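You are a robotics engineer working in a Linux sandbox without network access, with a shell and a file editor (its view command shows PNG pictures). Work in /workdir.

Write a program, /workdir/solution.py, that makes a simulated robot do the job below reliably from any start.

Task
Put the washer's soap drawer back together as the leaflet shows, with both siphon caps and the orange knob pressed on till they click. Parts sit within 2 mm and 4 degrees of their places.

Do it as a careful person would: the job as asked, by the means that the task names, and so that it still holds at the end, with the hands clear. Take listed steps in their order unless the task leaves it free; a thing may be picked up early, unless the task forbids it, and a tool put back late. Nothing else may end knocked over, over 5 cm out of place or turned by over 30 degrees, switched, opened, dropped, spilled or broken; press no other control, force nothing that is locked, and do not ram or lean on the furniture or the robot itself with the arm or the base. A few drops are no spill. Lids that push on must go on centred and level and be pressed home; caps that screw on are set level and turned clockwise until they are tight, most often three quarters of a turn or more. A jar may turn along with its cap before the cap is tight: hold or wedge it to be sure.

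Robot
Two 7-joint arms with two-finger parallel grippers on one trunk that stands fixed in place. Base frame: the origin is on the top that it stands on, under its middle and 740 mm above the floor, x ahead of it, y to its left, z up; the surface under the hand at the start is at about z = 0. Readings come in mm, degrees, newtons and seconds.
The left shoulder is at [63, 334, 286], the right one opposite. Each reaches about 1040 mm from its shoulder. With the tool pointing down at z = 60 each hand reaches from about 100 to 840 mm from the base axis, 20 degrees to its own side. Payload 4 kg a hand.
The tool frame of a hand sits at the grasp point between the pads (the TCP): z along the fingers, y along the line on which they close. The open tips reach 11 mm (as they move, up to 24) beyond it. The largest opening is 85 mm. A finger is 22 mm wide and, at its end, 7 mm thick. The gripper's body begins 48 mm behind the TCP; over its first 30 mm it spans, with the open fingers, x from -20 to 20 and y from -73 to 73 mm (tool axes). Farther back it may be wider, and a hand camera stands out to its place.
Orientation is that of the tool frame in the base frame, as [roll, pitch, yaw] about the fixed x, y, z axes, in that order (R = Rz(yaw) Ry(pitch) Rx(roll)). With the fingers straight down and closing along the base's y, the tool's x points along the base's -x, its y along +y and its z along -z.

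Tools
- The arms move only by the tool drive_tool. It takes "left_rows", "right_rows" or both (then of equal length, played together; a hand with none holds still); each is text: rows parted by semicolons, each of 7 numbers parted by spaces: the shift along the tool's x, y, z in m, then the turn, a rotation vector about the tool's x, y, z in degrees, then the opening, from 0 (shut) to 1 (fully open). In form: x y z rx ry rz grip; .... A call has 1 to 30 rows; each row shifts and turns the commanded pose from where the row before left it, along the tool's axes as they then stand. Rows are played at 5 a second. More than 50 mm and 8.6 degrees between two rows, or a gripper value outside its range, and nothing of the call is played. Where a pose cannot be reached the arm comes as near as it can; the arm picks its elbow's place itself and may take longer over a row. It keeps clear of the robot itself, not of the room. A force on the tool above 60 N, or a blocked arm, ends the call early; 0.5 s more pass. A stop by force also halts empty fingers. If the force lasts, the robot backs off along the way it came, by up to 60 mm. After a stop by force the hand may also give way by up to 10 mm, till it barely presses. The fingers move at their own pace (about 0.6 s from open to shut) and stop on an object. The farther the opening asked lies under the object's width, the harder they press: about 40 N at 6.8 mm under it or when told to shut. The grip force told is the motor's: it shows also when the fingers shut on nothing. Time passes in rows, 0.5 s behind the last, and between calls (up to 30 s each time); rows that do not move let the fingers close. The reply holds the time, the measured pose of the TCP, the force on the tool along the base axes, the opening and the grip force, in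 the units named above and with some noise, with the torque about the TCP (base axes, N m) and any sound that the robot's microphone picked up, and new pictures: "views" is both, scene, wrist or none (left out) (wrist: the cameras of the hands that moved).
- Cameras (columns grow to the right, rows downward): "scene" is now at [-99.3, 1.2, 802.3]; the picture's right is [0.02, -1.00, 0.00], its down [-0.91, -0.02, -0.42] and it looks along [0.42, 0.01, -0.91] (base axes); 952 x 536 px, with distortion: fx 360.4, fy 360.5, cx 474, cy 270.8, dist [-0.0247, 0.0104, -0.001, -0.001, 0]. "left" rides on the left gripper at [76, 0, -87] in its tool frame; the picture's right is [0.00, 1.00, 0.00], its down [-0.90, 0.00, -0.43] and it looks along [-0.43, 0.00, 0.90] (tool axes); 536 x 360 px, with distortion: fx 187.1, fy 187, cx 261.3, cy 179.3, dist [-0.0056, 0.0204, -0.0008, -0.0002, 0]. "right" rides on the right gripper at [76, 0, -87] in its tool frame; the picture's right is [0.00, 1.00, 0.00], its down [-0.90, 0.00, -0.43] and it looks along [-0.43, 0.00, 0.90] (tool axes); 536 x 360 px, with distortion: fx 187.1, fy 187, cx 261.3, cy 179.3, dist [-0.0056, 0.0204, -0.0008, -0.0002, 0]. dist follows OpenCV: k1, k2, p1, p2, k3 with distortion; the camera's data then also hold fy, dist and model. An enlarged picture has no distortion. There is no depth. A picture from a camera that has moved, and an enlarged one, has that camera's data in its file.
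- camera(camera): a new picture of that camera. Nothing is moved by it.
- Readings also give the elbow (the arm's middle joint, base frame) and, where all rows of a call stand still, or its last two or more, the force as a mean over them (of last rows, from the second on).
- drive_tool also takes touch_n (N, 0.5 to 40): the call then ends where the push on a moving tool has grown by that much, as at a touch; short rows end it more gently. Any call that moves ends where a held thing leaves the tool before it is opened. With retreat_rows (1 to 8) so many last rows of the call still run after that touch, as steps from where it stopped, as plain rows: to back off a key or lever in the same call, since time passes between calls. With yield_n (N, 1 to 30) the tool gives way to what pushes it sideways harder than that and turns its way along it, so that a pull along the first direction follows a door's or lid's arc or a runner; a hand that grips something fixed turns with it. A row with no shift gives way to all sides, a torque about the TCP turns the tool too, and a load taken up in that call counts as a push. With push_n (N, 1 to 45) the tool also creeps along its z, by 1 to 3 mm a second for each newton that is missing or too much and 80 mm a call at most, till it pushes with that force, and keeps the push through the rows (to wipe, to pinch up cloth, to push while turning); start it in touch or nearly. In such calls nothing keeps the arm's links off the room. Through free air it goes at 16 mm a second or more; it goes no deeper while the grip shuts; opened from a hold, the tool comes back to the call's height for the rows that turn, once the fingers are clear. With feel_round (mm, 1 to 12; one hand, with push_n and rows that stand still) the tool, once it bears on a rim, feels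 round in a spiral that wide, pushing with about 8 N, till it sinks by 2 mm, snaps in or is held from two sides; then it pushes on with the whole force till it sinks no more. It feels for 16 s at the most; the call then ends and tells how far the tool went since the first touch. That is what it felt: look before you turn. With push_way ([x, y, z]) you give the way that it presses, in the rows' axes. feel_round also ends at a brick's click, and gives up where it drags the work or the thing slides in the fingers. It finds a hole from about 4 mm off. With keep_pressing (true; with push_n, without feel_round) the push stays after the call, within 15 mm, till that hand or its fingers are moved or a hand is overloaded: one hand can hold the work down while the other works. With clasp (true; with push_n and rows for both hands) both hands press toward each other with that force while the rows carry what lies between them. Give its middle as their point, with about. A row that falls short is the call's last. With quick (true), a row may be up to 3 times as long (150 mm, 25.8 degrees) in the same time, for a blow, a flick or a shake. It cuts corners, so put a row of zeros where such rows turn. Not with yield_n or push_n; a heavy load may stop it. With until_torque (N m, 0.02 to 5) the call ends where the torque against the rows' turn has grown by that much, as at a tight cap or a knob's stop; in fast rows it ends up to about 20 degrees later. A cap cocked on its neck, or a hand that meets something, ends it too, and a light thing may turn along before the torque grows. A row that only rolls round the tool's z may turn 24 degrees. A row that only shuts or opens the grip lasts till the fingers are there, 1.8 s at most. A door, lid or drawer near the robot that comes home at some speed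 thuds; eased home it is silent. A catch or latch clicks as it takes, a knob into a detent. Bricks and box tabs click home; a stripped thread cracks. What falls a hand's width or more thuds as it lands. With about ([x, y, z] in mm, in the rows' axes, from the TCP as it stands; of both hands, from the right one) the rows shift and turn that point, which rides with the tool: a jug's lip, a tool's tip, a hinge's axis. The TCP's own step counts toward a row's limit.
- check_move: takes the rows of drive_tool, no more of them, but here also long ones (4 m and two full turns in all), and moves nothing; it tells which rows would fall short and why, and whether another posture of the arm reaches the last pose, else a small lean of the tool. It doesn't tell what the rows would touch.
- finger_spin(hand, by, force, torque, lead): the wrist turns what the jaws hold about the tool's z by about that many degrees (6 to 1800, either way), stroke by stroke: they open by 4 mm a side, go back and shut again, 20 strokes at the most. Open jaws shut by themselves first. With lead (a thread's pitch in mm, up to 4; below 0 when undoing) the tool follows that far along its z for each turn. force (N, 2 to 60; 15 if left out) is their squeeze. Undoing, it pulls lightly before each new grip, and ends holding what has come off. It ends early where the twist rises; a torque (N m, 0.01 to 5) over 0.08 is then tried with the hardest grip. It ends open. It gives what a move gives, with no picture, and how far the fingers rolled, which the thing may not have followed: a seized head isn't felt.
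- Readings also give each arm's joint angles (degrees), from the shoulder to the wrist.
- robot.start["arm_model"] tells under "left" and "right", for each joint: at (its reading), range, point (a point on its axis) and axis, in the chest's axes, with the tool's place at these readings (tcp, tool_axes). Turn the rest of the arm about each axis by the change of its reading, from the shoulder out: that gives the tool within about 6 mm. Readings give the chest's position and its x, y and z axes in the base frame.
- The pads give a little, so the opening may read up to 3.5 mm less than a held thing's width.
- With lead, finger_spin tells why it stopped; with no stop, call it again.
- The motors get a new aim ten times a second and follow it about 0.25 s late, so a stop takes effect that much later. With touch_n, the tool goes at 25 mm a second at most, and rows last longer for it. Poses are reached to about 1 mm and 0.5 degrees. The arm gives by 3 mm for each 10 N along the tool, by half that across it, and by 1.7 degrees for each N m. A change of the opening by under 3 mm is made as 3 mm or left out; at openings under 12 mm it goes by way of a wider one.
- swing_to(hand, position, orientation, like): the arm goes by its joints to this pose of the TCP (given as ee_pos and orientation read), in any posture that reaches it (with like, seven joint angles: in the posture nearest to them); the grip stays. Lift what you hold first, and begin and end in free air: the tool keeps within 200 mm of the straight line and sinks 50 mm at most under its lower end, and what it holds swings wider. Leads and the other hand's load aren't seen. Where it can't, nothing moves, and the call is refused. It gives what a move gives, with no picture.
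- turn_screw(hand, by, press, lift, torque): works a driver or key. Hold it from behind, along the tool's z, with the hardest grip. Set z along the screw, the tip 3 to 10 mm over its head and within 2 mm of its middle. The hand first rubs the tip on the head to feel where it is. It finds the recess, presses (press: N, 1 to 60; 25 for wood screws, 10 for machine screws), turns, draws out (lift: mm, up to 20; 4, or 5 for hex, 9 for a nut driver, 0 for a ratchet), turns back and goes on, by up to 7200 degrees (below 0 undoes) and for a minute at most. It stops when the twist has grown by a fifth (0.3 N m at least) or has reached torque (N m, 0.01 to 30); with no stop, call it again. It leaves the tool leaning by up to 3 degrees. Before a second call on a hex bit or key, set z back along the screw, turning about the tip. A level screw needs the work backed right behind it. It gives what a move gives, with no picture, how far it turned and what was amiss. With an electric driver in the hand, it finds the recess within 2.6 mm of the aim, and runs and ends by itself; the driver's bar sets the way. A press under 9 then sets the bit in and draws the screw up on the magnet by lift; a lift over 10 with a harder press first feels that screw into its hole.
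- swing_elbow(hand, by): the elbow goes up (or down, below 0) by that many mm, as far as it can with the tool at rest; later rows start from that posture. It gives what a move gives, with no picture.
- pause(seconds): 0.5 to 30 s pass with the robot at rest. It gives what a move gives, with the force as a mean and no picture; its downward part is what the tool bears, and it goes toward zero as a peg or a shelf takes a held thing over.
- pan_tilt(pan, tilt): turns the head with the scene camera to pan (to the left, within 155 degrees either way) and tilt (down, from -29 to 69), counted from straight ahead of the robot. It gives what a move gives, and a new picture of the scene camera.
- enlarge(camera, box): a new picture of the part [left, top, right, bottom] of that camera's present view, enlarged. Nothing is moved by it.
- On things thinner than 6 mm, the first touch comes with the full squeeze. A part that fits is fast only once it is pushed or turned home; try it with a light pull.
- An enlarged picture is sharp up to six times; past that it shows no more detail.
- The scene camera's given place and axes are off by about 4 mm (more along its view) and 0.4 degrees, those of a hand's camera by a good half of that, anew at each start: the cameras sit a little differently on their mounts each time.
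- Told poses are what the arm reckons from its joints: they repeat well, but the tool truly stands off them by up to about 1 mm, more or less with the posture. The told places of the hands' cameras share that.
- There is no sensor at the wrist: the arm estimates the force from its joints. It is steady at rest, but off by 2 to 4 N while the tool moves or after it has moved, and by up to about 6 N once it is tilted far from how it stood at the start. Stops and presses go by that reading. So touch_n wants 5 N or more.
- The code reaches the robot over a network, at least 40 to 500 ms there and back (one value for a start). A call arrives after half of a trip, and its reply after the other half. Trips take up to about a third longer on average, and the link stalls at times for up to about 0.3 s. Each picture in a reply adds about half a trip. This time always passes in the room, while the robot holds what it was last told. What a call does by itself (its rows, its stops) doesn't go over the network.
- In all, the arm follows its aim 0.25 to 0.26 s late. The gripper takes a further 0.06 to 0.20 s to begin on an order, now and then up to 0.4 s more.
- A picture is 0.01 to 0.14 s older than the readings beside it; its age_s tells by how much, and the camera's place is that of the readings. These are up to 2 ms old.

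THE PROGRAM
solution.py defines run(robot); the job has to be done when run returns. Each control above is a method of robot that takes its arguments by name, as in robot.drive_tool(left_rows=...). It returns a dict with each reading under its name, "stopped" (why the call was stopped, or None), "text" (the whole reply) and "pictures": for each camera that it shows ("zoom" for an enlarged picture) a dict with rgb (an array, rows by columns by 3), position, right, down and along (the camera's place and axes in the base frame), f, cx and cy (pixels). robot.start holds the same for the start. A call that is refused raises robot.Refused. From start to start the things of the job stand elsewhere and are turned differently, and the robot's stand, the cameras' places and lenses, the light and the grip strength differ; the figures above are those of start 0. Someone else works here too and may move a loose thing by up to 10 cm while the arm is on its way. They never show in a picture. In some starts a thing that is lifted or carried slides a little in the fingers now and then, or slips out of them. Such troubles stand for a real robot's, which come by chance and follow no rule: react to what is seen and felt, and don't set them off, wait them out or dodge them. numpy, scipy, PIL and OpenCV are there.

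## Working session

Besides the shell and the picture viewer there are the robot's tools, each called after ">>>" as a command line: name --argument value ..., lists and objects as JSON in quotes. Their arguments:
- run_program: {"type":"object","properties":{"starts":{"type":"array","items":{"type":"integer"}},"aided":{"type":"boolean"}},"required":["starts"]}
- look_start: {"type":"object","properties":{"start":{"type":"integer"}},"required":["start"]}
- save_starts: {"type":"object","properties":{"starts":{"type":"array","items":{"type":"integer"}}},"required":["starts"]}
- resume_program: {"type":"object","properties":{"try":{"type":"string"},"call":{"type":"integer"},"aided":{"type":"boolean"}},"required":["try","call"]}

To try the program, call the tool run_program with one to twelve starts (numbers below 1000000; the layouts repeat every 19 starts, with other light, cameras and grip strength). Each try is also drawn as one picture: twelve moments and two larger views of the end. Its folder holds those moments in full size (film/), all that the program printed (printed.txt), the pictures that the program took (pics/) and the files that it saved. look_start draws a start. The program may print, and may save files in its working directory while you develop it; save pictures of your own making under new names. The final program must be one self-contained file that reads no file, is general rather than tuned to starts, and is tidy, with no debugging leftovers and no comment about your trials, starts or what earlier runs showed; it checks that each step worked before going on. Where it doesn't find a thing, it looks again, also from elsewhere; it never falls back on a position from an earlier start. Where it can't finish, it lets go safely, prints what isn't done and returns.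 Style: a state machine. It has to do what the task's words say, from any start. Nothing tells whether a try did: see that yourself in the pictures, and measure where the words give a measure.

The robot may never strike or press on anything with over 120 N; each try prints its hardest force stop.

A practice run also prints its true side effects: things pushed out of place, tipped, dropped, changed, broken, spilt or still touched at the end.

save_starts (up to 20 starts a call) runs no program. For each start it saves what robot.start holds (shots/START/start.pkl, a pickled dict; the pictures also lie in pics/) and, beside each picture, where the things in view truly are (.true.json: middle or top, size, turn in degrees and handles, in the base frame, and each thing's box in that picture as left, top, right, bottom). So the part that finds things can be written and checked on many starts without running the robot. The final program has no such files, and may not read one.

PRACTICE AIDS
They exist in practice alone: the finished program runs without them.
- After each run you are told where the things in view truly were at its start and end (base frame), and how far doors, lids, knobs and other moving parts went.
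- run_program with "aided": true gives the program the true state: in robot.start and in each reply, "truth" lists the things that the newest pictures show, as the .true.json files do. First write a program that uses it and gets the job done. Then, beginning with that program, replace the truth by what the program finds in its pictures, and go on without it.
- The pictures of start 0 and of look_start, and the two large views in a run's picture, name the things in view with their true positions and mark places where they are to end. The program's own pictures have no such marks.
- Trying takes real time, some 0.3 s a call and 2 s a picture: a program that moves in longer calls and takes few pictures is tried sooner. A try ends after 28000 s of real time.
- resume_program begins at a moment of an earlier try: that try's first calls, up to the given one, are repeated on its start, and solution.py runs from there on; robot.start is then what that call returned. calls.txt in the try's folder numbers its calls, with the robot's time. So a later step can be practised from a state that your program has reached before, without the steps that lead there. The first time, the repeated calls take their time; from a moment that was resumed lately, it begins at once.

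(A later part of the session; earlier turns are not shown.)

>>> run_program --starts '[200,201,202,203,204,205,206,207,208,209]'

```text
start 200: the program ran to its end; ended at 787 s after 498 calls; force stops 0; side effects: none; picture: runs/021_start200/film.png
truly, at the start (base frame, mm): long grey divider middle [270.0, 215.0, 34.0], turned -90.0 degrees; short white divider middle [315.0, 325.0, 34.0], turned -90.0 degrees; green liquid gate middle [215.0, 325.0, 41.0], turned -90.0 degrees; blue softener cover middle [312.0, -135.0, 23.0], turned -90.0 degrees; white drawer front middle [172.0, -200.0, 45.0], turned -90.0 degrees; blue siphon cap middle [273.0, -226.0, 19.0], turned -46.0 degrees; yellow siphon cap middle [400.0, -270.0, 19.0], turned 0.0 degrees; orange release knob middle [404.0, -333.0, 15.0], turned 149.0 degrees; soap drawer leaflet middle [534.0, 54.0, 133.0], turned -88.0 degrees; soap drawer tub middle [269.0, 40.0, 37.0], turned -90.0 degrees; green work board middle [270.0, 40.0, 12.0], turned -90.0 degrees
truly, at the end (base frame, mm): long grey divider middle [281.0, 40.0, 38.0], turned -90.0 degrees; short white divider middle [311.0, -2.0, 38.0], turned -90.0 degrees; green liquid gate middle [311.0, 82.0, 45.0], turned -90.0 degrees; blue softener cover middle [241.0, -1.0, 72.0], turned -90.0 degrees; white drawer front middle [153.0, 40.0, 48.0], turned -90.0 degrees; blue siphon cap middle [269.0, -2.0, 37.0], turned 179.0 degrees; yellow siphon cap middle [350.0, -2.0, 37.0], turned 179.0 degrees; orange release knob middle [355.0, 82.0, 60.0], turned -103.0 degrees
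The soap drawer is together.

start 201: the program ran to its end; ended at 1082 s after 571 calls; force stops 0; side effects: none; picture: runs/021_start201/film.png
truly, at the start (base frame, mm): long grey divider middle [320.0, 215.0, 34.0], turned -90.0 degrees; short white divider middle [365.0, 325.0, 34.0], turned -90.0 degrees; green liquid gate middle [265.0, 325.0, 41.0], turned -90.0 degrees; blue softener cover middle [362.0, -135.0, 23.0], turned -90.0 degrees; white drawer front middle [222.0, -200.0, 45.0], turned -90.0 degrees; blue siphon cap middle [433.0, -356.0, 10.0], turned 167.0 degrees; yellow siphon cap middle [352.0, -209.0, 19.0], turned 0.0 degrees; orange release knob middle [288.0, -337.0, 12.0], turned -177.0 degrees; soap drawer leaflet middle [580.0, 30.0, 133.0], turned -90.0 degrees; soap drawer tub middle [319.0, 40.0, 37.0], turned -90.0 degrees; green work board middle [320.0, 40.0, 12.0], turned -90.0 degrees
truly, at the end (base frame, mm): long grey divider middle [330.0, 40.0, 38.0], turned -90.0 degrees; short white divider middle [360.0, -3.0, 38.0], turned -90.0 degrees; green liquid gate middle [360.0, 82.0, 45.0], turned -90.0 degrees; blue softener cover middle [290.0, -2.0, 72.0], turned -90.0 degrees; white drawer front middle [202.0, 39.0, 48.0], turned -90.0 degrees; yellow siphon cap middle [399.0, -2.0, 37.0], turned -90.0 degrees; orange release knob middle [404.0, 82.0, 60.0], turned 14.0 degrees
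orange knob: laid down to be taken anew
The soap drawer is together.

start 202: the program ran to its end; ended at 940 s after 548 calls; force stops 0; side effects: none; picture: runs/021_start202/film.png
truly, at the start (base frame, mm): long grey divider middle [320.0, 115.0, 34.0], turned -90.0 degrees; short white divider middle [365.0, 225.0, 34.0], turned -90.0 degrees; green liquid gate middle [265.0, 225.0, 41.0], turned -90.0 degrees; blue softener cover middle [362.0, -235.0, 23.0], turned -90.0 degrees; white drawer front middle [222.0, -300.0, 45.0], turned -90.0 degrees; blue siphon cap middle [497.0, -415.0, 10.0], turned -73.0 degrees; yellow siphon cap middle [366.0, -336.0, 19.0], turned 95.0 degrees; orange release knob middle [344.0, -449.0, 12.0], turned -5.0 degrees; soap drawer leaflet middle [590.0, -64.0, 133.0], turned -91.0 degrees; soap drawer tub middle [319.0, -60.0, 37.0], turned -90.0 degrees; green work board middle [320.0, -60.0, 12.0], turned -90.0 degrees
truly, at the end (base frame, mm): long grey divider middle [330.0, -60.0, 38.0], turned -90.0 degrees; short white divider middle [360.0, -102.0, 38.0], turned -90.0 degrees; green liquid gate middle [361.0, -18.0, 45.0], turned -90.0 degrees; blue softener cover middle [291.0, -102.0, 72.0], turned -90.0 degrees; white drawer front middle [202.0, -60.0, 48.0], turned -90.0 degrees; blue siphon cap middle [318.0, -102.0, 37.0], turned 0.0 degrees; yellow siphon cap middle [399.0, -103.0, 37.0], turned 180.0 degrees; orange release knob middle [404.0, -19.0, 60.0], turned 59.0 degrees
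drawer front: it slipped out of the fingers
The soap drawer is together.

start 203: the program ran to its end; ended at 960 s after 508 calls; force stops 0; side effects: none; picture: runs/021_start203/film.png
truly, at the start (base frame, mm): long grey divider middle [270.0, 165.0, 34.0], turned -90.0 degrees; short white divider middle [315.0, 275.0, 34.0], turned -90.0 degrees; green liquid gate middle [215.0, 275.0, 41.0], turned -90.0 degrees; blue softener cover middle [346.0, -185.0, 23.0], turned -122.0 degrees; white drawer front middle [172.0, -250.0, 45.0], turned -90.0 degrees; blue siphon cap middle [342.0, -411.0, 10.0], turned -67.0 degrees; yellow siphon cap middle [247.0, -402.0, 10.0], turned -76.0 degrees; orange release knob middle [420.0, -377.0, 11.0], turned -157.0 degrees; soap drawer leaflet middle [540.0, -10.0, 133.0], turned -90.0 degrees; soap drawer tub middle [269.0, -10.0, 37.0], turned -90.0 degrees; green work board middle [270.0, -10.0, 12.0], turned -90.0 degrees
truly, at the end (base frame, mm): long grey divider middle [280.0, -10.0, 38.0], turned -90.0 degrees; short white divider middle [311.0, -51.0, 38.0], turned -90.0 degrees; green liquid gate middle [311.0, 32.0, 45.0], turned -90.0 degrees; blue softener cover middle [241.0, -52.0, 72.0], turned -90.0 degrees; white drawer front middle [153.0, -10.0, 48.0], turned -90.0 degrees; yellow siphon cap middle [349.0, -52.0, 37.0], turned 180.0 degrees; orange release knob middle [354.0, 32.0, 60.0], turned -135.0 degrees
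softener cover: it has been moved
The soap drawer is together.

start 204: the program ran to its end; ended at 764 s after 484 calls; force stops 0; side effects: none; picture: runs/021_start204/film.png
truly, at the start (base frame, mm): long grey divider middle [320.0, 215.0, 34.0], turned -90.0 degrees; short white divider middle [365.0, 325.0, 34.0], turned -90.0 degrees; green liquid gate middle [265.0, 325.0, 41.0], turned -90.0 degrees; blue softener cover middle [336.0, -132.0, 23.0], turned -78.0 degrees; white drawer front middle [232.0, -305.0, 45.0], turned 27.0 degrees; blue siphon cap middle [425.0, -343.0, 10.0], turned -129.0 degrees; yellow siphon cap middle [387.0, -217.0, 19.0], turned 88.0 degrees; orange release knob middle [453.0, -215.0, 20.0], turned 99.0 degrees; soap drawer leaflet middle [576.0, 105.0, 133.0], turned -89.0 degrees; soap drawer tub middle [319.0, 40.0, 37.0], turned -90.0 degrees; green work board middle [320.0, 40.0, 12.0], turned -90.0 degrees
truly, at the end (base frame, mm): long grey divider middle [331.0, 39.0, 38.0], turned -90.0 degrees; short white divider middle [361.0, -3.0, 38.0], turned -90.0 degrees; green liquid gate middle [360.0, 82.0, 45.0], turned -90.0 degrees; blue softener cover middle [291.0, -3.0, 72.0], turned -90.0 degrees; white drawer front middle [203.0, 39.0, 48.0], turned -90.0 degrees; yellow siphon cap middle [400.0, -3.0, 37.0], turned -91.0 degrees; orange release knob middle [405.0, 81.0, 60.0], turned 92.0 degrees
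The soap drawer is together.

start 205: the program ran to its end; ended at 839 s after 503 calls; force stops 0; side effects: none; picture: runs/021_start205/film.png
truly, at the start (base frame, mm): long grey divider middle [270.0, 215.0, 34.0], turned -90.0 degrees; short white divider middle [315.0, 325.0, 34.0], turned -90.0 degrees; green liquid gate middle [215.0, 325.0, 41.0], turned -90.0 degrees; blue softener cover middle [312.0, -135.0, 23.0], turned -90.0 degrees; white drawer front middle [172.0, -200.0, 45.0], turned -90.0 degrees; blue siphon cap middle [316.0, -234.0, 19.0], turned -117.0 degrees; yellow siphon cap middle [402.0, -301.0, 19.0], turned -2.0 degrees; orange release knob middle [242.0, -307.0, 20.0], turned -123.0 degrees; soap drawer leaflet middle [535.0, 54.0, 133.0], turned -91.0 degrees; soap drawer tub middle [269.0, 40.0, 37.0], turned -90.0 degrees; green work board middle [270.0, 40.0, 12.0], turned -90.0 degrees
truly, at the end (base frame, mm): long grey divider middle [281.0, 40.0, 38.0], turned -90.0 degrees; short white divider middle [311.0, -1.0, 38.0], turned -90.0 degrees; green liquid gate middle [310.0, 82.0, 45.0], turned -90.0 degrees; blue softener cover middle [241.0, -1.0, 72.0], turned -90.0 degrees; white drawer front middle [153.0, 40.0, 48.0], turned -90.0 degrees; yellow siphon cap middle [349.0, -2.0, 37.0], turned 180.0 degrees; orange release knob middle [354.0, 82.0, 60.0], turned -99.0 degrees
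The soap drawer is together.

start 206: the program ran to its end; ended at 862 s after 486 calls; force stops 0; side effects: none; picture: runs/021_start206/film.png
truly, at the start (base frame, mm): long grey divider middle [320.0, 165.0, 34.0], turned -90.0 degrees; short white divider middle [365.0, 275.0, 34.0], turned -90.0 degrees; green liquid gate middle [265.0, 275.0, 41.0], turned -90.0 degrees; blue softener cover middle [362.0, -185.0, 23.0], turned -90.0 degrees; white drawer front middle [187.0, -240.0, 45.0], turned -95.0 degrees; blue siphon cap middle [435.0, -297.0, 19.0], turned -32.0 degrees; yellow siphon cap middle [346.0, -269.0, 19.0], turned 29.0 degrees; orange release knob middle [384.0, -429.0, 11.0], turned 114.0 degrees; soap drawer leaflet middle [581.0, -50.0, 133.0], turned -91.0 degrees; soap drawer tub middle [319.0, -10.0, 37.0], turned -90.0 degrees; green work board middle [320.0, -10.0, 12.0], turned -90.0 degrees
truly, at the end (base frame, mm): long grey divider middle [331.0, -10.0, 38.0], turned -90.0 degrees; short white divider middle [360.0, -52.0, 38.0], turned -90.0 degrees; green liquid gate middle [361.0, 32.0, 45.0], turned -90.0 degrees; blue softener cover middle [292.0, -53.0, 72.0], turned -90.0 degrees; white drawer front middle [204.0, -10.0, 48.0], turned -90.0 degrees; blue siphon cap middle [319.0, -52.0, 37.0], turned -179.0 degrees; yellow siphon cap middle [400.0, -52.0, 37.0], turned 180.0 degrees; orange release knob middle [405.0, 32.0, 60.0], turned 123.0 degrees
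softener cover: it slipped out of the fingers
The soap drawer is together.

start 207: the program ran to its end; ended at 941 s after 555 calls; force stops 0; side effects: none; picture: runs/021_start207/film.png
truly, at the start (base frame, mm): long grey divider middle [353.0, 292.0, 15.0], turned -143.0 degrees; short white divider middle [365.0, 375.0, 34.0], turned -90.0 degrees; green liquid gate middle [265.0, 375.0, 41.0], turned -90.0 degrees; blue softener cover middle [388.0, -78.0, 23.0], turned 116.0 degrees; white drawer front middle [222.0, -150.0, 45.0], turned -90.0 degrees; blue siphon cap middle [323.0, -193.0, 19.0], turned 37.0 degrees; yellow siphon cap middle [443.0, -178.0, 19.0], turned 0.0 degrees; orange release knob middle [352.0, -246.0, 20.0], turned 14.0 degrees; soap drawer tub middle [319.0, 90.0, 37.0], turned -90.0 degrees; soap drawer leaflet middle [583.0, 91.0, 133.0], turned -89.0 degrees; green work board middle [320.0, 90.0, 12.0], turned -90.0 degrees
truly, at the end (base frame, mm): long grey divider middle [330.0, 90.0, 38.0], turned -90.0 degrees; short white divider middle [361.0, 49.0, 38.0], turned -90.0 degrees; green liquid gate middle [360.0, 132.0, 45.0], turned -90.0 degrees; blue softener cover middle [291.0, 48.0, 72.0], turned -90.0 degrees; white drawer front middle [202.0, 89.0, 48.0], turned -90.0 degrees; yellow siphon cap middle [399.0, 48.0, 37.0], turned 90.0 degrees; orange release knob middle [404.0, 132.0, 60.0], turned 7.0 degrees; navy hand towel middle [462.0, -746.0, 384.0], its own corners [[450.0, -548.0, 210.0], [454.0, -935.0, 219.0], [466.0, -946.0, 212.0], [478.0, -568.0, 219.0]], 6% lying open
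blue siphon cap: laid down to be taken anew
The soap drawer is together.

start 208: the program ran to its end; ended at 888 s after 548 calls; force stops 0; side effects: none; picture: runs/021_start208/film.png
truly, at the start (base frame, mm): long grey divider middle [270.0, 265.0, 34.0], turned -90.0 degrees; short white divider middle [315.0, 375.0, 34.0], turned -90.0 degrees; green liquid gate middle [215.0, 375.0, 41.0], turned -90.0 degrees; blue softener cover middle [285.0, -103.0, 23.0], turned 90.0 degrees; white drawer front middle [172.0, -150.0, 45.0], turned -90.0 degrees; blue siphon cap middle [397.0, -165.0, 19.0], turned 139.0 degrees; yellow siphon cap middle [347.0, -315.0, 10.0], turned -173.0 degrees; orange release knob middle [239.0, -183.0, 20.0], turned -73.0 degrees; soap drawer leaflet middle [541.0, 67.0, 133.0], turned -92.0 degrees; soap drawer tub middle [269.0, 90.0, 37.0], turned -90.0 degrees; green work board middle [270.0, 90.0, 12.0], turned -90.0 degrees
truly, at the end (base frame, mm): long grey divider middle [280.0, 89.0, 38.0], turned -90.0 degrees; short white divider middle [310.0, 47.0, 38.0], turned -90.0 degrees; green liquid gate middle [310.0, 131.0, 45.0], turned -90.0 degrees; blue softener cover middle [240.0, 47.0, 72.0], turned -90.0 degrees; white drawer front middle [152.0, 89.0, 48.0], turned -90.0 degrees; yellow siphon cap middle [349.0, 47.0, 37.0], turned 119.0 degrees; orange release knob middle [354.0, 131.0, 60.0], turned 135.0 degrees; navy hand towel middle [412.0, -746.0, 384.0], its own corners [[400.0, -548.0, 210.0], [404.0, -935.0, 219.0], [417.0, -946.0, 212.0], [428.0, -568.0, 219.0]], 6% lying open
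orange knob: it slipped out of the fingers
The soap drawer is together.

start 209: the program ran to its end; ended at 1947 s after 747 calls; force stops 0; side effects: none; picture: runs/021_start209/film.png
truly, at the start (base frame, mm): long grey divider middle [320.0, 265.0, 34.0], turned -90.0 degrees; short white divider middle [365.0, 375.0, 34.0], turned -90.0 degrees; green liquid gate middle [265.0, 375.0, 41.0], turned -90.0 degrees; blue softener cover middle [362.0, -85.0, 23.0], turned -90.0 degrees; white drawer front middle [148.0, -148.0, 41.0], turned 109.0 degrees; blue siphon cap middle [339.0, -157.0, 19.0], turned 132.0 degrees; yellow siphon cap middle [402.0, -294.0, 10.0], turned 41.0 degrees; orange release knob middle [388.0, -227.0, 20.0], turned 60.0 degrees; soap drawer leaflet middle [584.0, 101.0, 133.0], turned -91.0 degrees; soap drawer tub middle [319.0, 90.0, 37.0], turned -90.0 degrees; green work board middle [320.0, 90.0, 12.0], turned -90.0 degrees
truly, at the end (base frame, mm): long grey divider middle [330.0, 91.0, 38.0], turned -90.0 degrees; short white divider middle [365.0, 375.0, 34.0], turned -90.0 degrees; green liquid gate middle [361.0, 132.0, 45.0], turned -90.0 degrees; blue softener cover middle [362.0, -85.0, 23.0], turned -90.0 degrees; white drawer front middle [148.0, -148.0, 41.0], turned 109.0 degrees; blue siphon cap middle [319.0, 48.0, 37.0], turned -180.0 degrees; yellow siphon cap middle [400.0, 48.0, 37.0], turned -44.0 degrees; orange release knob middle [405.0, 132.0, 60.0], turned 29.0 degrees; navy hand towel middle [462.0, -746.0, 384.0], its own corners [[450.0, -548.0, 210.0], [454.0, -935.0, 219.0], [466.0, -946.0, 212.0], [478.0, -568.0, 219.0]], 6% lying open
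short divider: there is no room for the fingers
short divider: it does not show
short divider: it does not show
short divider: there is no room for the fingers
short divider: there is no room for the fingers
short divider: there is no room for the fingers
short divider: it does not show
short divider: there is no room for the fingers
short divider: it does not show
short divider: it has been moved
Not done: short divider, softener cover, drawer front
```

```bash
cd /workdir; head -3 runs/021_start209/calls.txt | cut -c1-200; grep -n "" runs/021_start209/calls.txt | awk '{print}' | cut -c1-110 | sed -n '335,385p'
```

```text
1 4.5 s swing_to
2 8.9 s swing_to
3 13.3 s swing_to
335:335 643.4 s drive_tool
336:336 644.6 s drive_tool
337:337 647.2 s drive_tool
338:338 649.0 s drive_tool
339:339 649.2 s enlarge
340:340 649.7 s enlarge
341:341 650.2 s enlarge
342:342 650.6 s enlarge
343:343 651.1 s enlarge
344:344 651.5 s enlarge
345:345 654.7 s swing_to
346:346 658.7 s swing_to
347:347 658.9 s enlarge
348:348 665.7 s enlarge
349:349 666.1 s enlarge
350:350 666.6 s enlarge
351:351 667.0 s enlarge
352:352 670.6 s swing_to
353:353 673.5 s swing_to
354:354 673.8 s enlarge
355:355 677.1 s swing_to
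356:356 680.0 s swing_to
357:357 683.0 s swing_to
358:358 683.3 s enlarge
359:359 686.4 s swing_to
360:360 686.6 s enlarge
361:361 697.1 s enlarge
362:362 700.2 s swing_to
363:363 703.7 s swing_to
364:364 707.0 s swing_to
365:365 707.2 s enlarge
366:366 710.9 s swing_to
367:367 714.3 s swing_to
368:368 717.5 s swing_to
369:369 717.8 s enlarge
370:370 720.1 s swing_to
371:371 720.4 s enlarge
372:372 740.3 s swing_to
373:373 740.5 s enlarge
374:374 747.0 s enlarge
375:375 747.5 s enlarge
376:376 747.9 s enlarge
377:377 748.3 s enlarge
378:378 752.8 s swing_to
379:379 756.0 s swing_to
380:380 756.3 s enlarge
381:381 760.6 s swing_to
382:382 763.9 s swing_to
383:383 767.2 s swing_to
384:384 767.5 s enlarge
385:385 770.0 s swing_to
```

View /workdir/runs/021_start209/film.png

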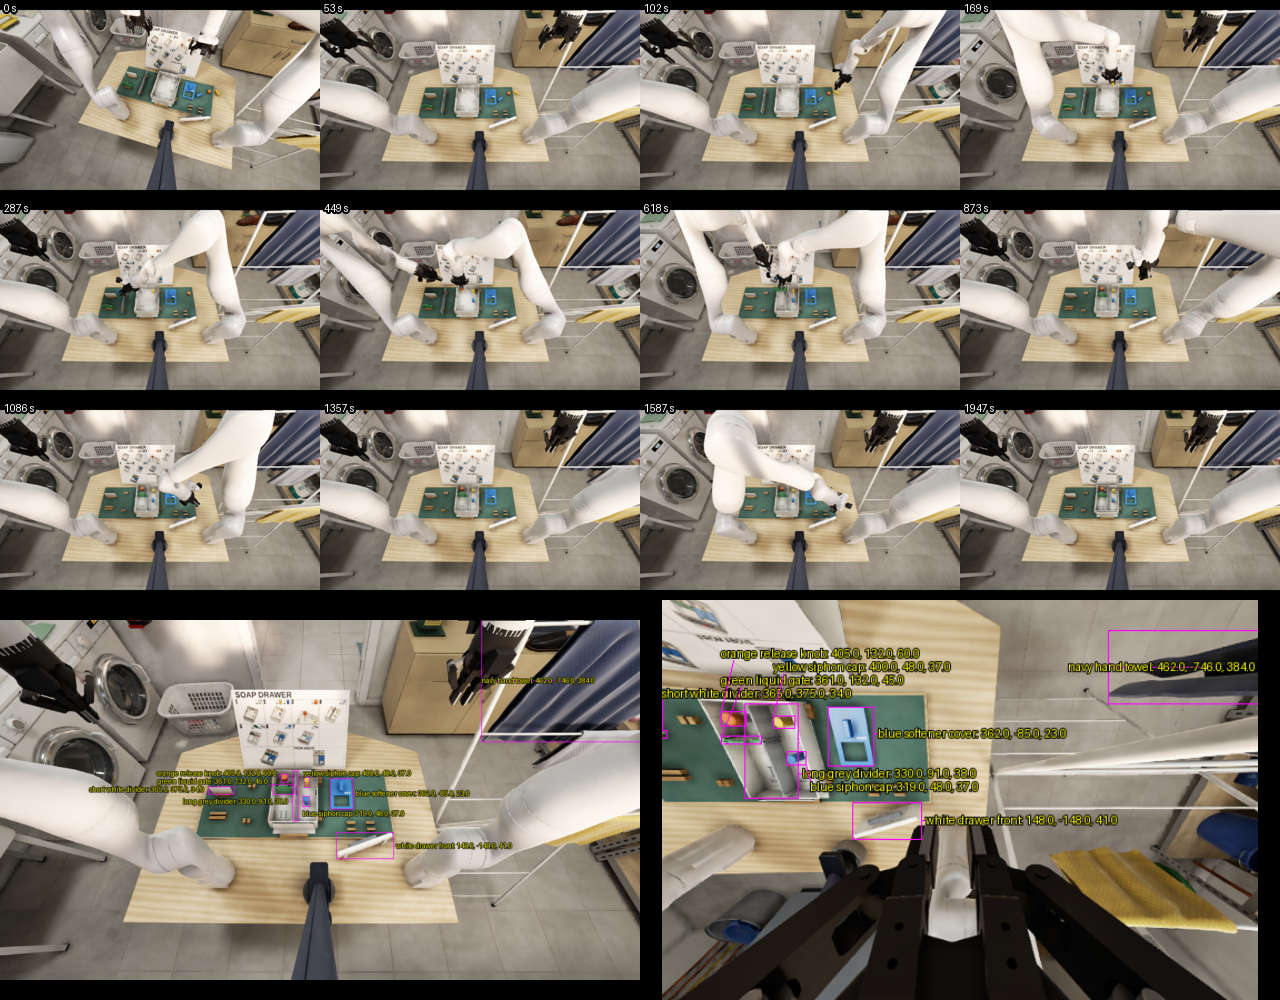

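```bash
cd /workdir; cat dev.py | head -80; wc -l src/*.py; ls runs/021_start209 | head; ls runs/021_start209/pics | tail -60 | tr '\n' ' '
```

```text
import os
os.environ["OMP_NUM_THREADS"]="1";os.environ["OPENBLAS_NUM_THREADS"]="1"
import glob,time
from util import loadstart,loadpic,save,mosaic,lab,P,pickle,json
for f in sorted(glob.glob('/workdir/src/p[0-9a-z]_*.py')):
    exec(compile(open(f).read(),f,'exec'),globals())
np.set_printoptions(precision=2,suppress=True,linewidth=200)
def overlay(pic,items,k=2,hidden=NOTHING,crop=None):
    im=cv2.resize(pic.rgb,None,fx=k,fy=k,interpolation=cv2.INTER_CUBIC)
    for shape,T in items:
        pts=apply(T,shape.outline(apply(invert(T),pic.eye))[0])
        pts=pts[~(hidden.hide(pts,pic.eye)|pic.cover.hide(pts,pic.eye,1.))]
        for u in pic.project(pts):
            if abs(u).max()<1e4: cv2.circle(im,tuple(np.rint(((u+.5)*k-.5)*8).astype(int).tolist()),6,(255,0,0),-1,cv2.LINE_AA,3)
    return im
def vec(T): return np.r_[T[:3,3],spin_vector(T[:3,:3])]
def R2(run,s,n): return pickle.load(open(f'/workdir/runs/{run:03d}_start{s}/{n}.pkl','rb'))
def prof(p,T,a,b,w=(0,0,0),thr=4):
    a=np.array(a,float);b=np.array(b,float);n=int(np.linalg.norm(b-a)/0.05)
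    Xs=np.linspace(a,b,n);v=0
    for k in np.linspace(-1,1,7):
        uv=p.project(apply(T,Xs+k*np.array(w)));v=v+np.stack([ndimage.map_coordinates(p.rgb[...,c].astype(float),[uv[:,1],uv[:,0]],order=3) for c in range(3)],1)/7
    px=np.linalg.norm(uv[-1]-uv[0])/n
    g=ndimage.gaussian_filter1d(v,0.4/px,axis=0,order=1)/px;m=np.linalg.norm(g,axis=1)/1.73
    k=int(np.argmax(abs(b-a)))
    return ' '.join('%.1f(%+d)'%(Xs[i][k],m[i]*np.sign(g[i].sum())) for i in range(1,n-1) if m[i]>thr and m[i]>=m[i-1] and m[i]>m[i+1])
def truth(s,name):
    return [t for t in json.load(open(f'/workdir/shots/{s}/pics/000_scene.true.json'))['things'] if t['name']==name][0]
NAMES={'yellow siphon cap':'yellow siphon cap','blue siphon cap':'blue siphon cap','orange knob':'orange release knob','long divider':'long grey divider','green gate':'green liquid gate','short divider':'short white divider','softener cover':'blue softener cover','drawer front':'white drawer front'}
class Fake:
    Refused=KeyError
    def __init__(s,n): s.start=loadstart(n)
def bench7(s):
    b=Bench(Fake(s))
    for a in b.arms: a.joints=a.rest; a.T=a.chain.forward(a.rest)[0][0]
    p=b._picture(R2(7,s,'s'),'scene')
    T=Fit(STATION,find_board(p),[p],(10,10,6,.4,.4,2),20).T
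    T=shift(*T[:2,3])@turn(Z,yaw_of(T))
    z=b._picture(R2(7,s,'s_all'),'scene')
    ps=[z]+[Picture(R2(7,s,f'{n}{i}'),camera=n) for n in('left','right') for i in range(3)]
    b.mounts,b.tub=calibrate(STATION,T,ps)
    b.learn_white(z);b.find_leaflet(z)
    return b,z
def undump(f):
    d=pickle.load(open(glob.glob(f)[0],'rb'));ps=[]
    for x in d['pictures']:
        p=Picture.__new__(Picture);p.__dict__.update(x);p.cover=Solids(*x['cover']);ps.append(p)
    d['pictures']=ps;d['hidden']=Solids(*d['hidden']);return d
def D(run,s,n): return undump(f'/workdir/runs/{run:03d}_start{s}/d{n:04d}*.pkl')
def S(run,s,n,tag='*'):
    d=pickle.load(open(sorted(glob.glob(f'/workdir/runs/{run:03d}_start{s}/s{n:04d}_{tag}.pkl'))[0],'rb'))
    r=Fake(s%19);r.start.update(d['model']);j=Job(r);b=j.bench
    b.tub,b.leaflet,b.mounts,b.white=d['tub'],d['leaflet'],d['mounts'],d['white']
    for p,x in zip(b.parts,d['parts']): p.__dict__.update(x)
    for a,x in zip(b.arms,d['arms']):
        a.__dict__.update(x);a.load=None if x['load'] is None else b.parts[x['load']]
    j.part=None if d['part'] is None else b.parts[d['part']];j.arm=None if d['arm'] is None else b.arms[d['arm']];j.target=d['target']
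    g=d['grip'];j.grip=None if g is None else j.part.grips[g] if isinstance(g,int) else Grip(*g)
    j.extra=d.get('extra');return j,b
   127 src/base0.py
   124 src/debug.py
    21 src/e1.py
    32 src/e2.py
    64 src/e3.py
    23 src/e4.py
   109 src/p1_head.py
   189 src/p2_solids.py
   244 src/p3_vision.py
    83 src/p4_models.py
   204 src/p5_parts.py
   225 src/p6_search.py
   312 src/p7_arm.py
   218 src/p8_bench.py
   211 src/p9_plan.py
   467 src/pa_job.py
  2653 total
calls.txt
film
film.png
pics
printed.txt
solution.py
724_zoom.json 724_zoom.png 725_zoom.json 725_zoom.png 731_zoom.json 731_zoom.png 735_zoom.json 735_zoom.png 737_zoom.json 737_zoom.png 738_zoom.json 738_zoom.png 743_zoom.json 743_zoom.png 748_zoom.json 748_zoom.png 753_zoom.json 753_zoom.png 754_zoom.json 754_zoom.png 762_zoom.json 762_zoom.png 764_zoom.json 764_zoom.png 768_zoom.json 768_zoom.png 769_zoom.json 769_zoom.png 773_zoom.json 773_zoom.png 777_zoom.json 777_zoom.png 779_zoom.json 779_zoom.png 781_zoom.json 781_zoom.png 782_zoom.json 782_zoom.png 783_zoom.json 783_zoom.png 785_zoom.json 785_zoom.png 786_zoom.json 786_zoom.png 790_zoom.json 790_zoom.png 792_zoom.json 792_zoom.png 794_zoom.json 794_zoom.png 795_zoom.json 795_zoom.png 799_zoom.json 799_zoom.png 801_zoom.json 801_zoom.png 803_zoom.json 803_zoom.png 808_zoom.json 808_zoom.png 
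```

```bash
cd /workdir; cat src/p8_bench.py
```

```text
# ------------------------------------------------------- what the robot knows

def best(fits):
    return max(fits, key=lambda fit: fit.support)


class Bench:
    """The cameras, the tub, the parts, and all that stands in the arms' way."""

    HEAD_TILT = 62

    def __init__(self, robot):
        self.robot = robot
        self.arms = [Arm(robot, name) for name in ("left", "right")]
        self.parts = leaflet_parts()
        self.head = Picture(robot.start["pictures"]["scene"])
        self.tub = self.leaflet = None
        self.mounts, self.white = {}, {}

    def other(self, arm):
        return self.arms[arm is self.arms[0]]

    def seat(self, part):
        return self.tub @ part.seat

    # -- solids

    def furniture(self):
        solids = MAST + BOOM
        if self.tub is not None:
            solids += (TABLE + AIRER + STATION.solids).moved(self.tub)
        return solids if self.leaflet is None else solids + LEAFLET.solids.moved(self.leaflet)

    def things(self, *but):
        """The furniture and the parts that lie about or sit in the tub."""
        skipped = (*but, *(arm.load for arm in self.arms))
        return sum((part.solids() for part in self.parts if part not in skipped), self.furniture())

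    def obstacles(self, arm, parked=False):
        """All that is in an arm's way, with the other arm as it stands or once it is parked."""
        other = self.other(arm)
        if parked:
            return self.things() + other.solids(other.rest)
        load = other.load.shape.solids.moved(other.T @ other.held) if other.load else NOTHING
        return self.things() + other.solids() + load

    def screens(self, part):
        """What may hide a part from a camera, beside the robot itself."""
        station = Solids.of(TUB_BODIES + CLEATS + RACKS).moved(self.tub)
        return sum((other.solids() for other in self.parts if other is not part), station)

    def ground(self, points):
        """The height of the table, the board or the tub's floor under these points."""
        x, y, _ = apply(invert(self.tub), points).T
        in_tub, on_board = (abs(x) < 107) & (abs(y) < 82), (abs(x + 10) < 140) & (abs(y) < 360)
        return self.tub[2, 3] + np.select([in_tub, on_board], [TUB_FLOOR, BOARD_TOP])

    def clearance(self, shape, T):
        """How far a shape keeps above the ground."""
        points = apply(T, shape.points)
        return np.min(points[:, 2] - self.ground(points))

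    def settle(self, shape, T):
        """The pose with the shape set down on the ground."""
        return raised(T, self.ground(apply(T, shape.middle)) - apply(T, shape.corners)[:, 2].min())

    def on_table(self, points):
        local = apply(invert(self.tub), points)[..., :2]
        return np.all((local > TABLE.low[0, :2]) & (local < TABLE.high[0, :2]), -1)

    # -- pictures

    def turn_head(self, pan=0, tilt=HEAD_TILT):
        reply = self.robot.pan_tilt(pan=pan, tilt=tilt)
        self.head = self._picture(reply["pictures"]["scene"], "scene")
        return self.head

    def _picture(self, data, camera):
        cover = MAST + self.arms[0].solids() + self.arms[1].solids()
        return Picture(data, self.mounts.get(camera), cover, camera)

    def close_up(self, arm, points, margin=12.0):
        """An enlarged picture of these points, by a hand's camera or (with no arm) the head's."""
        camera = arm.name if arm else "scene"
        view, told = (arm.view, arm.T @ arm.camera) if arm else (self.head, self.head.told)
        T = told @ self.mounts.get(camera, np.eye(4))
        points = np.reshape(points, (-1, 3))
        pixels = view.project(points, T)
        frame = np.array([view.width, view.height])
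        border = margin * view.focal[0] / max((points.mean(0) - T[:3, 3]) @ T[:3, 2], 50)
        size = frame * np.clip(np.max((np.ptp(pixels, axis=0) + 2 * border) / frame), 1 / 6, 1)
        corner = np.clip((pixels.min(0) + pixels.max(0) - size) / 2, 0, frame - size)
        box = [int(round(v)) for v in (*corner, *(corner + size))]
        return self._picture(self.robot.enlarge(camera=camera, box=box)["pictures"]["zoom"], camera)

    def overview(self, arm=None):
        """A picture of the board and the table round it."""
        return self.close_up(arm, apply(self.tub, [(x, y, 0) for x in (-260, 200) for y in (-440, 440)]), 0)

    def learn_white(self, picture):
        floor = np.array([[(x, y, TUB_FLOOR) for x in range(-80, 90, 8)] for y in range(-64, 70, 8)], float)
        colours = sample(picture.blurred(1.0), picture.project(apply(self.tub, floor)))
        self.white[picture.camera] = np.percentile(colours.reshape(-1, 3), 75, axis=0)

    # -- finding

    def find_leaflet(self, picture):
        guesses = [self.tub @ shift(160, y, 2.5) @ turn(Y, 30) for y in range(-120, 121, 40)]
        tub = TUB.solids.moved(self.tub)
        self.leaflet = best(Fit(LEAFLET, T, [picture], (12, 25, 0.1, 0.1, 0.1, 2.5), 35, tub) for T in guesses).T

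    def _likeness(self, part, picture):
        return colour_map(picture, part.colour, self.white[picture.camera])

    def _unsure(self, part, picture):
        """Pixels that can't show the part, or that may have its colour for another reason."""
        pale = ("white", "grey")
        alike = pale if part.colour in pale else (part.colour,)
        solids = sum((p.solids() for p in self.parts if p is not part and p.colour in alike),
                     picture.cover + LEAFLET.solids.moved(self.leaflet))
        if part.colour in pale:
            solids += TUB.solids.moved(self.tub)
        rows, columns = np.mgrid[:picture.height:4, :picture.width:4]
        beyond = ~self.on_table(picture.on_level(np.c_[columns.ravel(), rows.ravel()], 0)).reshape(rows.shape)
        beyond = beyond.repeat(4, 0).repeat(4, 1)[:picture.height, :picture.width]
        return (grown(paint(picture, solids), 2) > 0) | beyond

    def clues(self, part, picture, spot):
        field = 2 * self._likeness(part, picture) - 1
        field = np.where(self._unsure(part, picture), np.minimum(field, 0), field).astype(np.float32)
        known = [(p.shape, p.T) for p in self.parts if p is not part and p.T is not None] + [(STATION, self.tub)]
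        leaflet = LEAFLET.solids.moved(self.leaflet)
        return Clues(picture, field, known, self.screens(part) + picture.cover + leaflet, paint(picture, leaflet), spot)

    def find(self, part, picture):
        """The poses at which this picture may show the part, the likeliest first."""
        search = Search(picture, part, self._likeness(part, picture), self._unsure(part, picture), self.settle)
        screens = self.screens(part)

        def rated(T):
            fit = Fit(part.shape, T, [picture], (4, 4, 0.3, 4, 4, 6), 8, screens)
            upright = fit.T[2, 2] * (part.shape is not CAP)
            return min(fit.support, fit.count / 40) + search.agreement(fit.T) + 0.1 * upright, fit.T

        options = sorted(map(rated, search.guesses()), key=lambda option: -option[0])
        random = np.random.default_rng(0)
        for attempt in range(24):
            if not options or options[0][0] > 1.6:
                break
            T = options[attempt % 3 % len(options)][1]
            shaken = about(apply(T, part.shape.middle), twist(random.normal(size=6) * (4, 4, 0, 6, 6, 3))) @ T
            options = sorted(options + [rated(self.settle(part.shape, shaken))], key=lambda option: -option[0])
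        return part.distinct([T for score, T in options if score > max(1.0, options[0][0] - 0.3)])

    def look_round(self):
        """Finds the leaflet and all loose parts anew in the head's picture, the large ones first."""
        picture = self.overview()
        self.find_leaflet(picture)
        loose = {part: part.T for part in self.parts if not part.placed}
        for part in loose:
            part.T = None
        for part in sorted(loose, key=lambda part: -part.area):
            part.guesses = self.find(part, picture)
            part.T = part.guesses[0] if part.guesses else loose[part]
        return picture

    def spots(self, part, picture, earlier=None):
        """Where a picture shows the part's colour though no other thing has it, or though it didn't earlier."""
        fresh = ~self._unsure(part, picture)
        if earlier:
            fresh |= np.abs(picture.blurred(1.5) - earlier.blurred(1.5)).max(2) > 14
        mask = ndimage.binary_opening(fresh & (self._likeness(part, picture) > 0.5), np.ones((3, 3)))
        _, _, stats, centres = cv2.connectedComponentsWithStats(mask.astype(np.uint8))
        places = picture.on_level(centres, 30)
        return [places[i] for i in 1 + np.argsort(-stats[1:, 4])[:3]
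                if stats[i, 4] > 0.03 * part.area * picture.scale(places[i]) ** 2 and self.on_table(places[i])]

    # -- measuring

    def measure(self, part, guesses, pictures):
        """The best fit to these pictures, of the guesses and of their look-alikes."""
        screens = self.screens(part)

        def fitted(T, spread, reach):
            return Fit(part.shape, T, pictures, spread, reach, screens, drift=1.0)

        fit = best(fitted(T, (5, 5, 5, 6, 6, 5), 10) for T in guesses)
        random = np.random.default_rng(0)
        for _ in range(8):
            if fit.support < 0.65:
                shaken = about(apply(fit.T, part.shape.middle), twist(random.normal(size=6) * 5)) @ fit.T
                fit = best([fit, fitted(shaken, (5, 5, 5, 6, 6, 5), 10)])
        rivals = [fitted(T, (1.5, 1.5, 1.5, 2, 2, 2), 3) for T in part.look_alikes(fit.T)]
        return max(rivals, key=lambda rival: rival.evidence)

    def note(self, part, T):
        """Takes a measured pose as the part's, set on the ground if it is about to touch it."""
        clearance = self.clearance(part.shape, T)
        part.T = part.canonical(raised(T, -clearance) if abs(clearance) < 2.5 else T)

    def sits(self, part, T):
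        """Whether the part, at this pose, is in its place; a cap or the knob may still want pressing."""
        local = invert(self.seat(part)) @ part.canonical(T)
        rise = np.clip(local[2, 3], -2, part.travel - 4 if part.round else 0)
        off, angle = part.apart(raised(local, -rise), np.eye(4))
        return off < 2.5 and angle < (8 if part.round else 3.5)

    def anchor(self, pictures, part):
        """Corrects the pose of pictures from one viewpoint by the tub in the first of them."""
        screens = sum((p.solids() for p in self.parts if p.placed or p is part), NOTHING)
        fit = Fit(TUB, self.tub, pictures[:1], (1.5, 1.5, 1.5, 0.4, 0.4, 0.4), 4, screens)
        if fit.support < 0.4 or fit.count < 100:
            return []
        for picture in pictures:
            picture.remount(invert(picture.told) @ self.tub @ invert(fit.T) @ picture.T)
        return pictures
```

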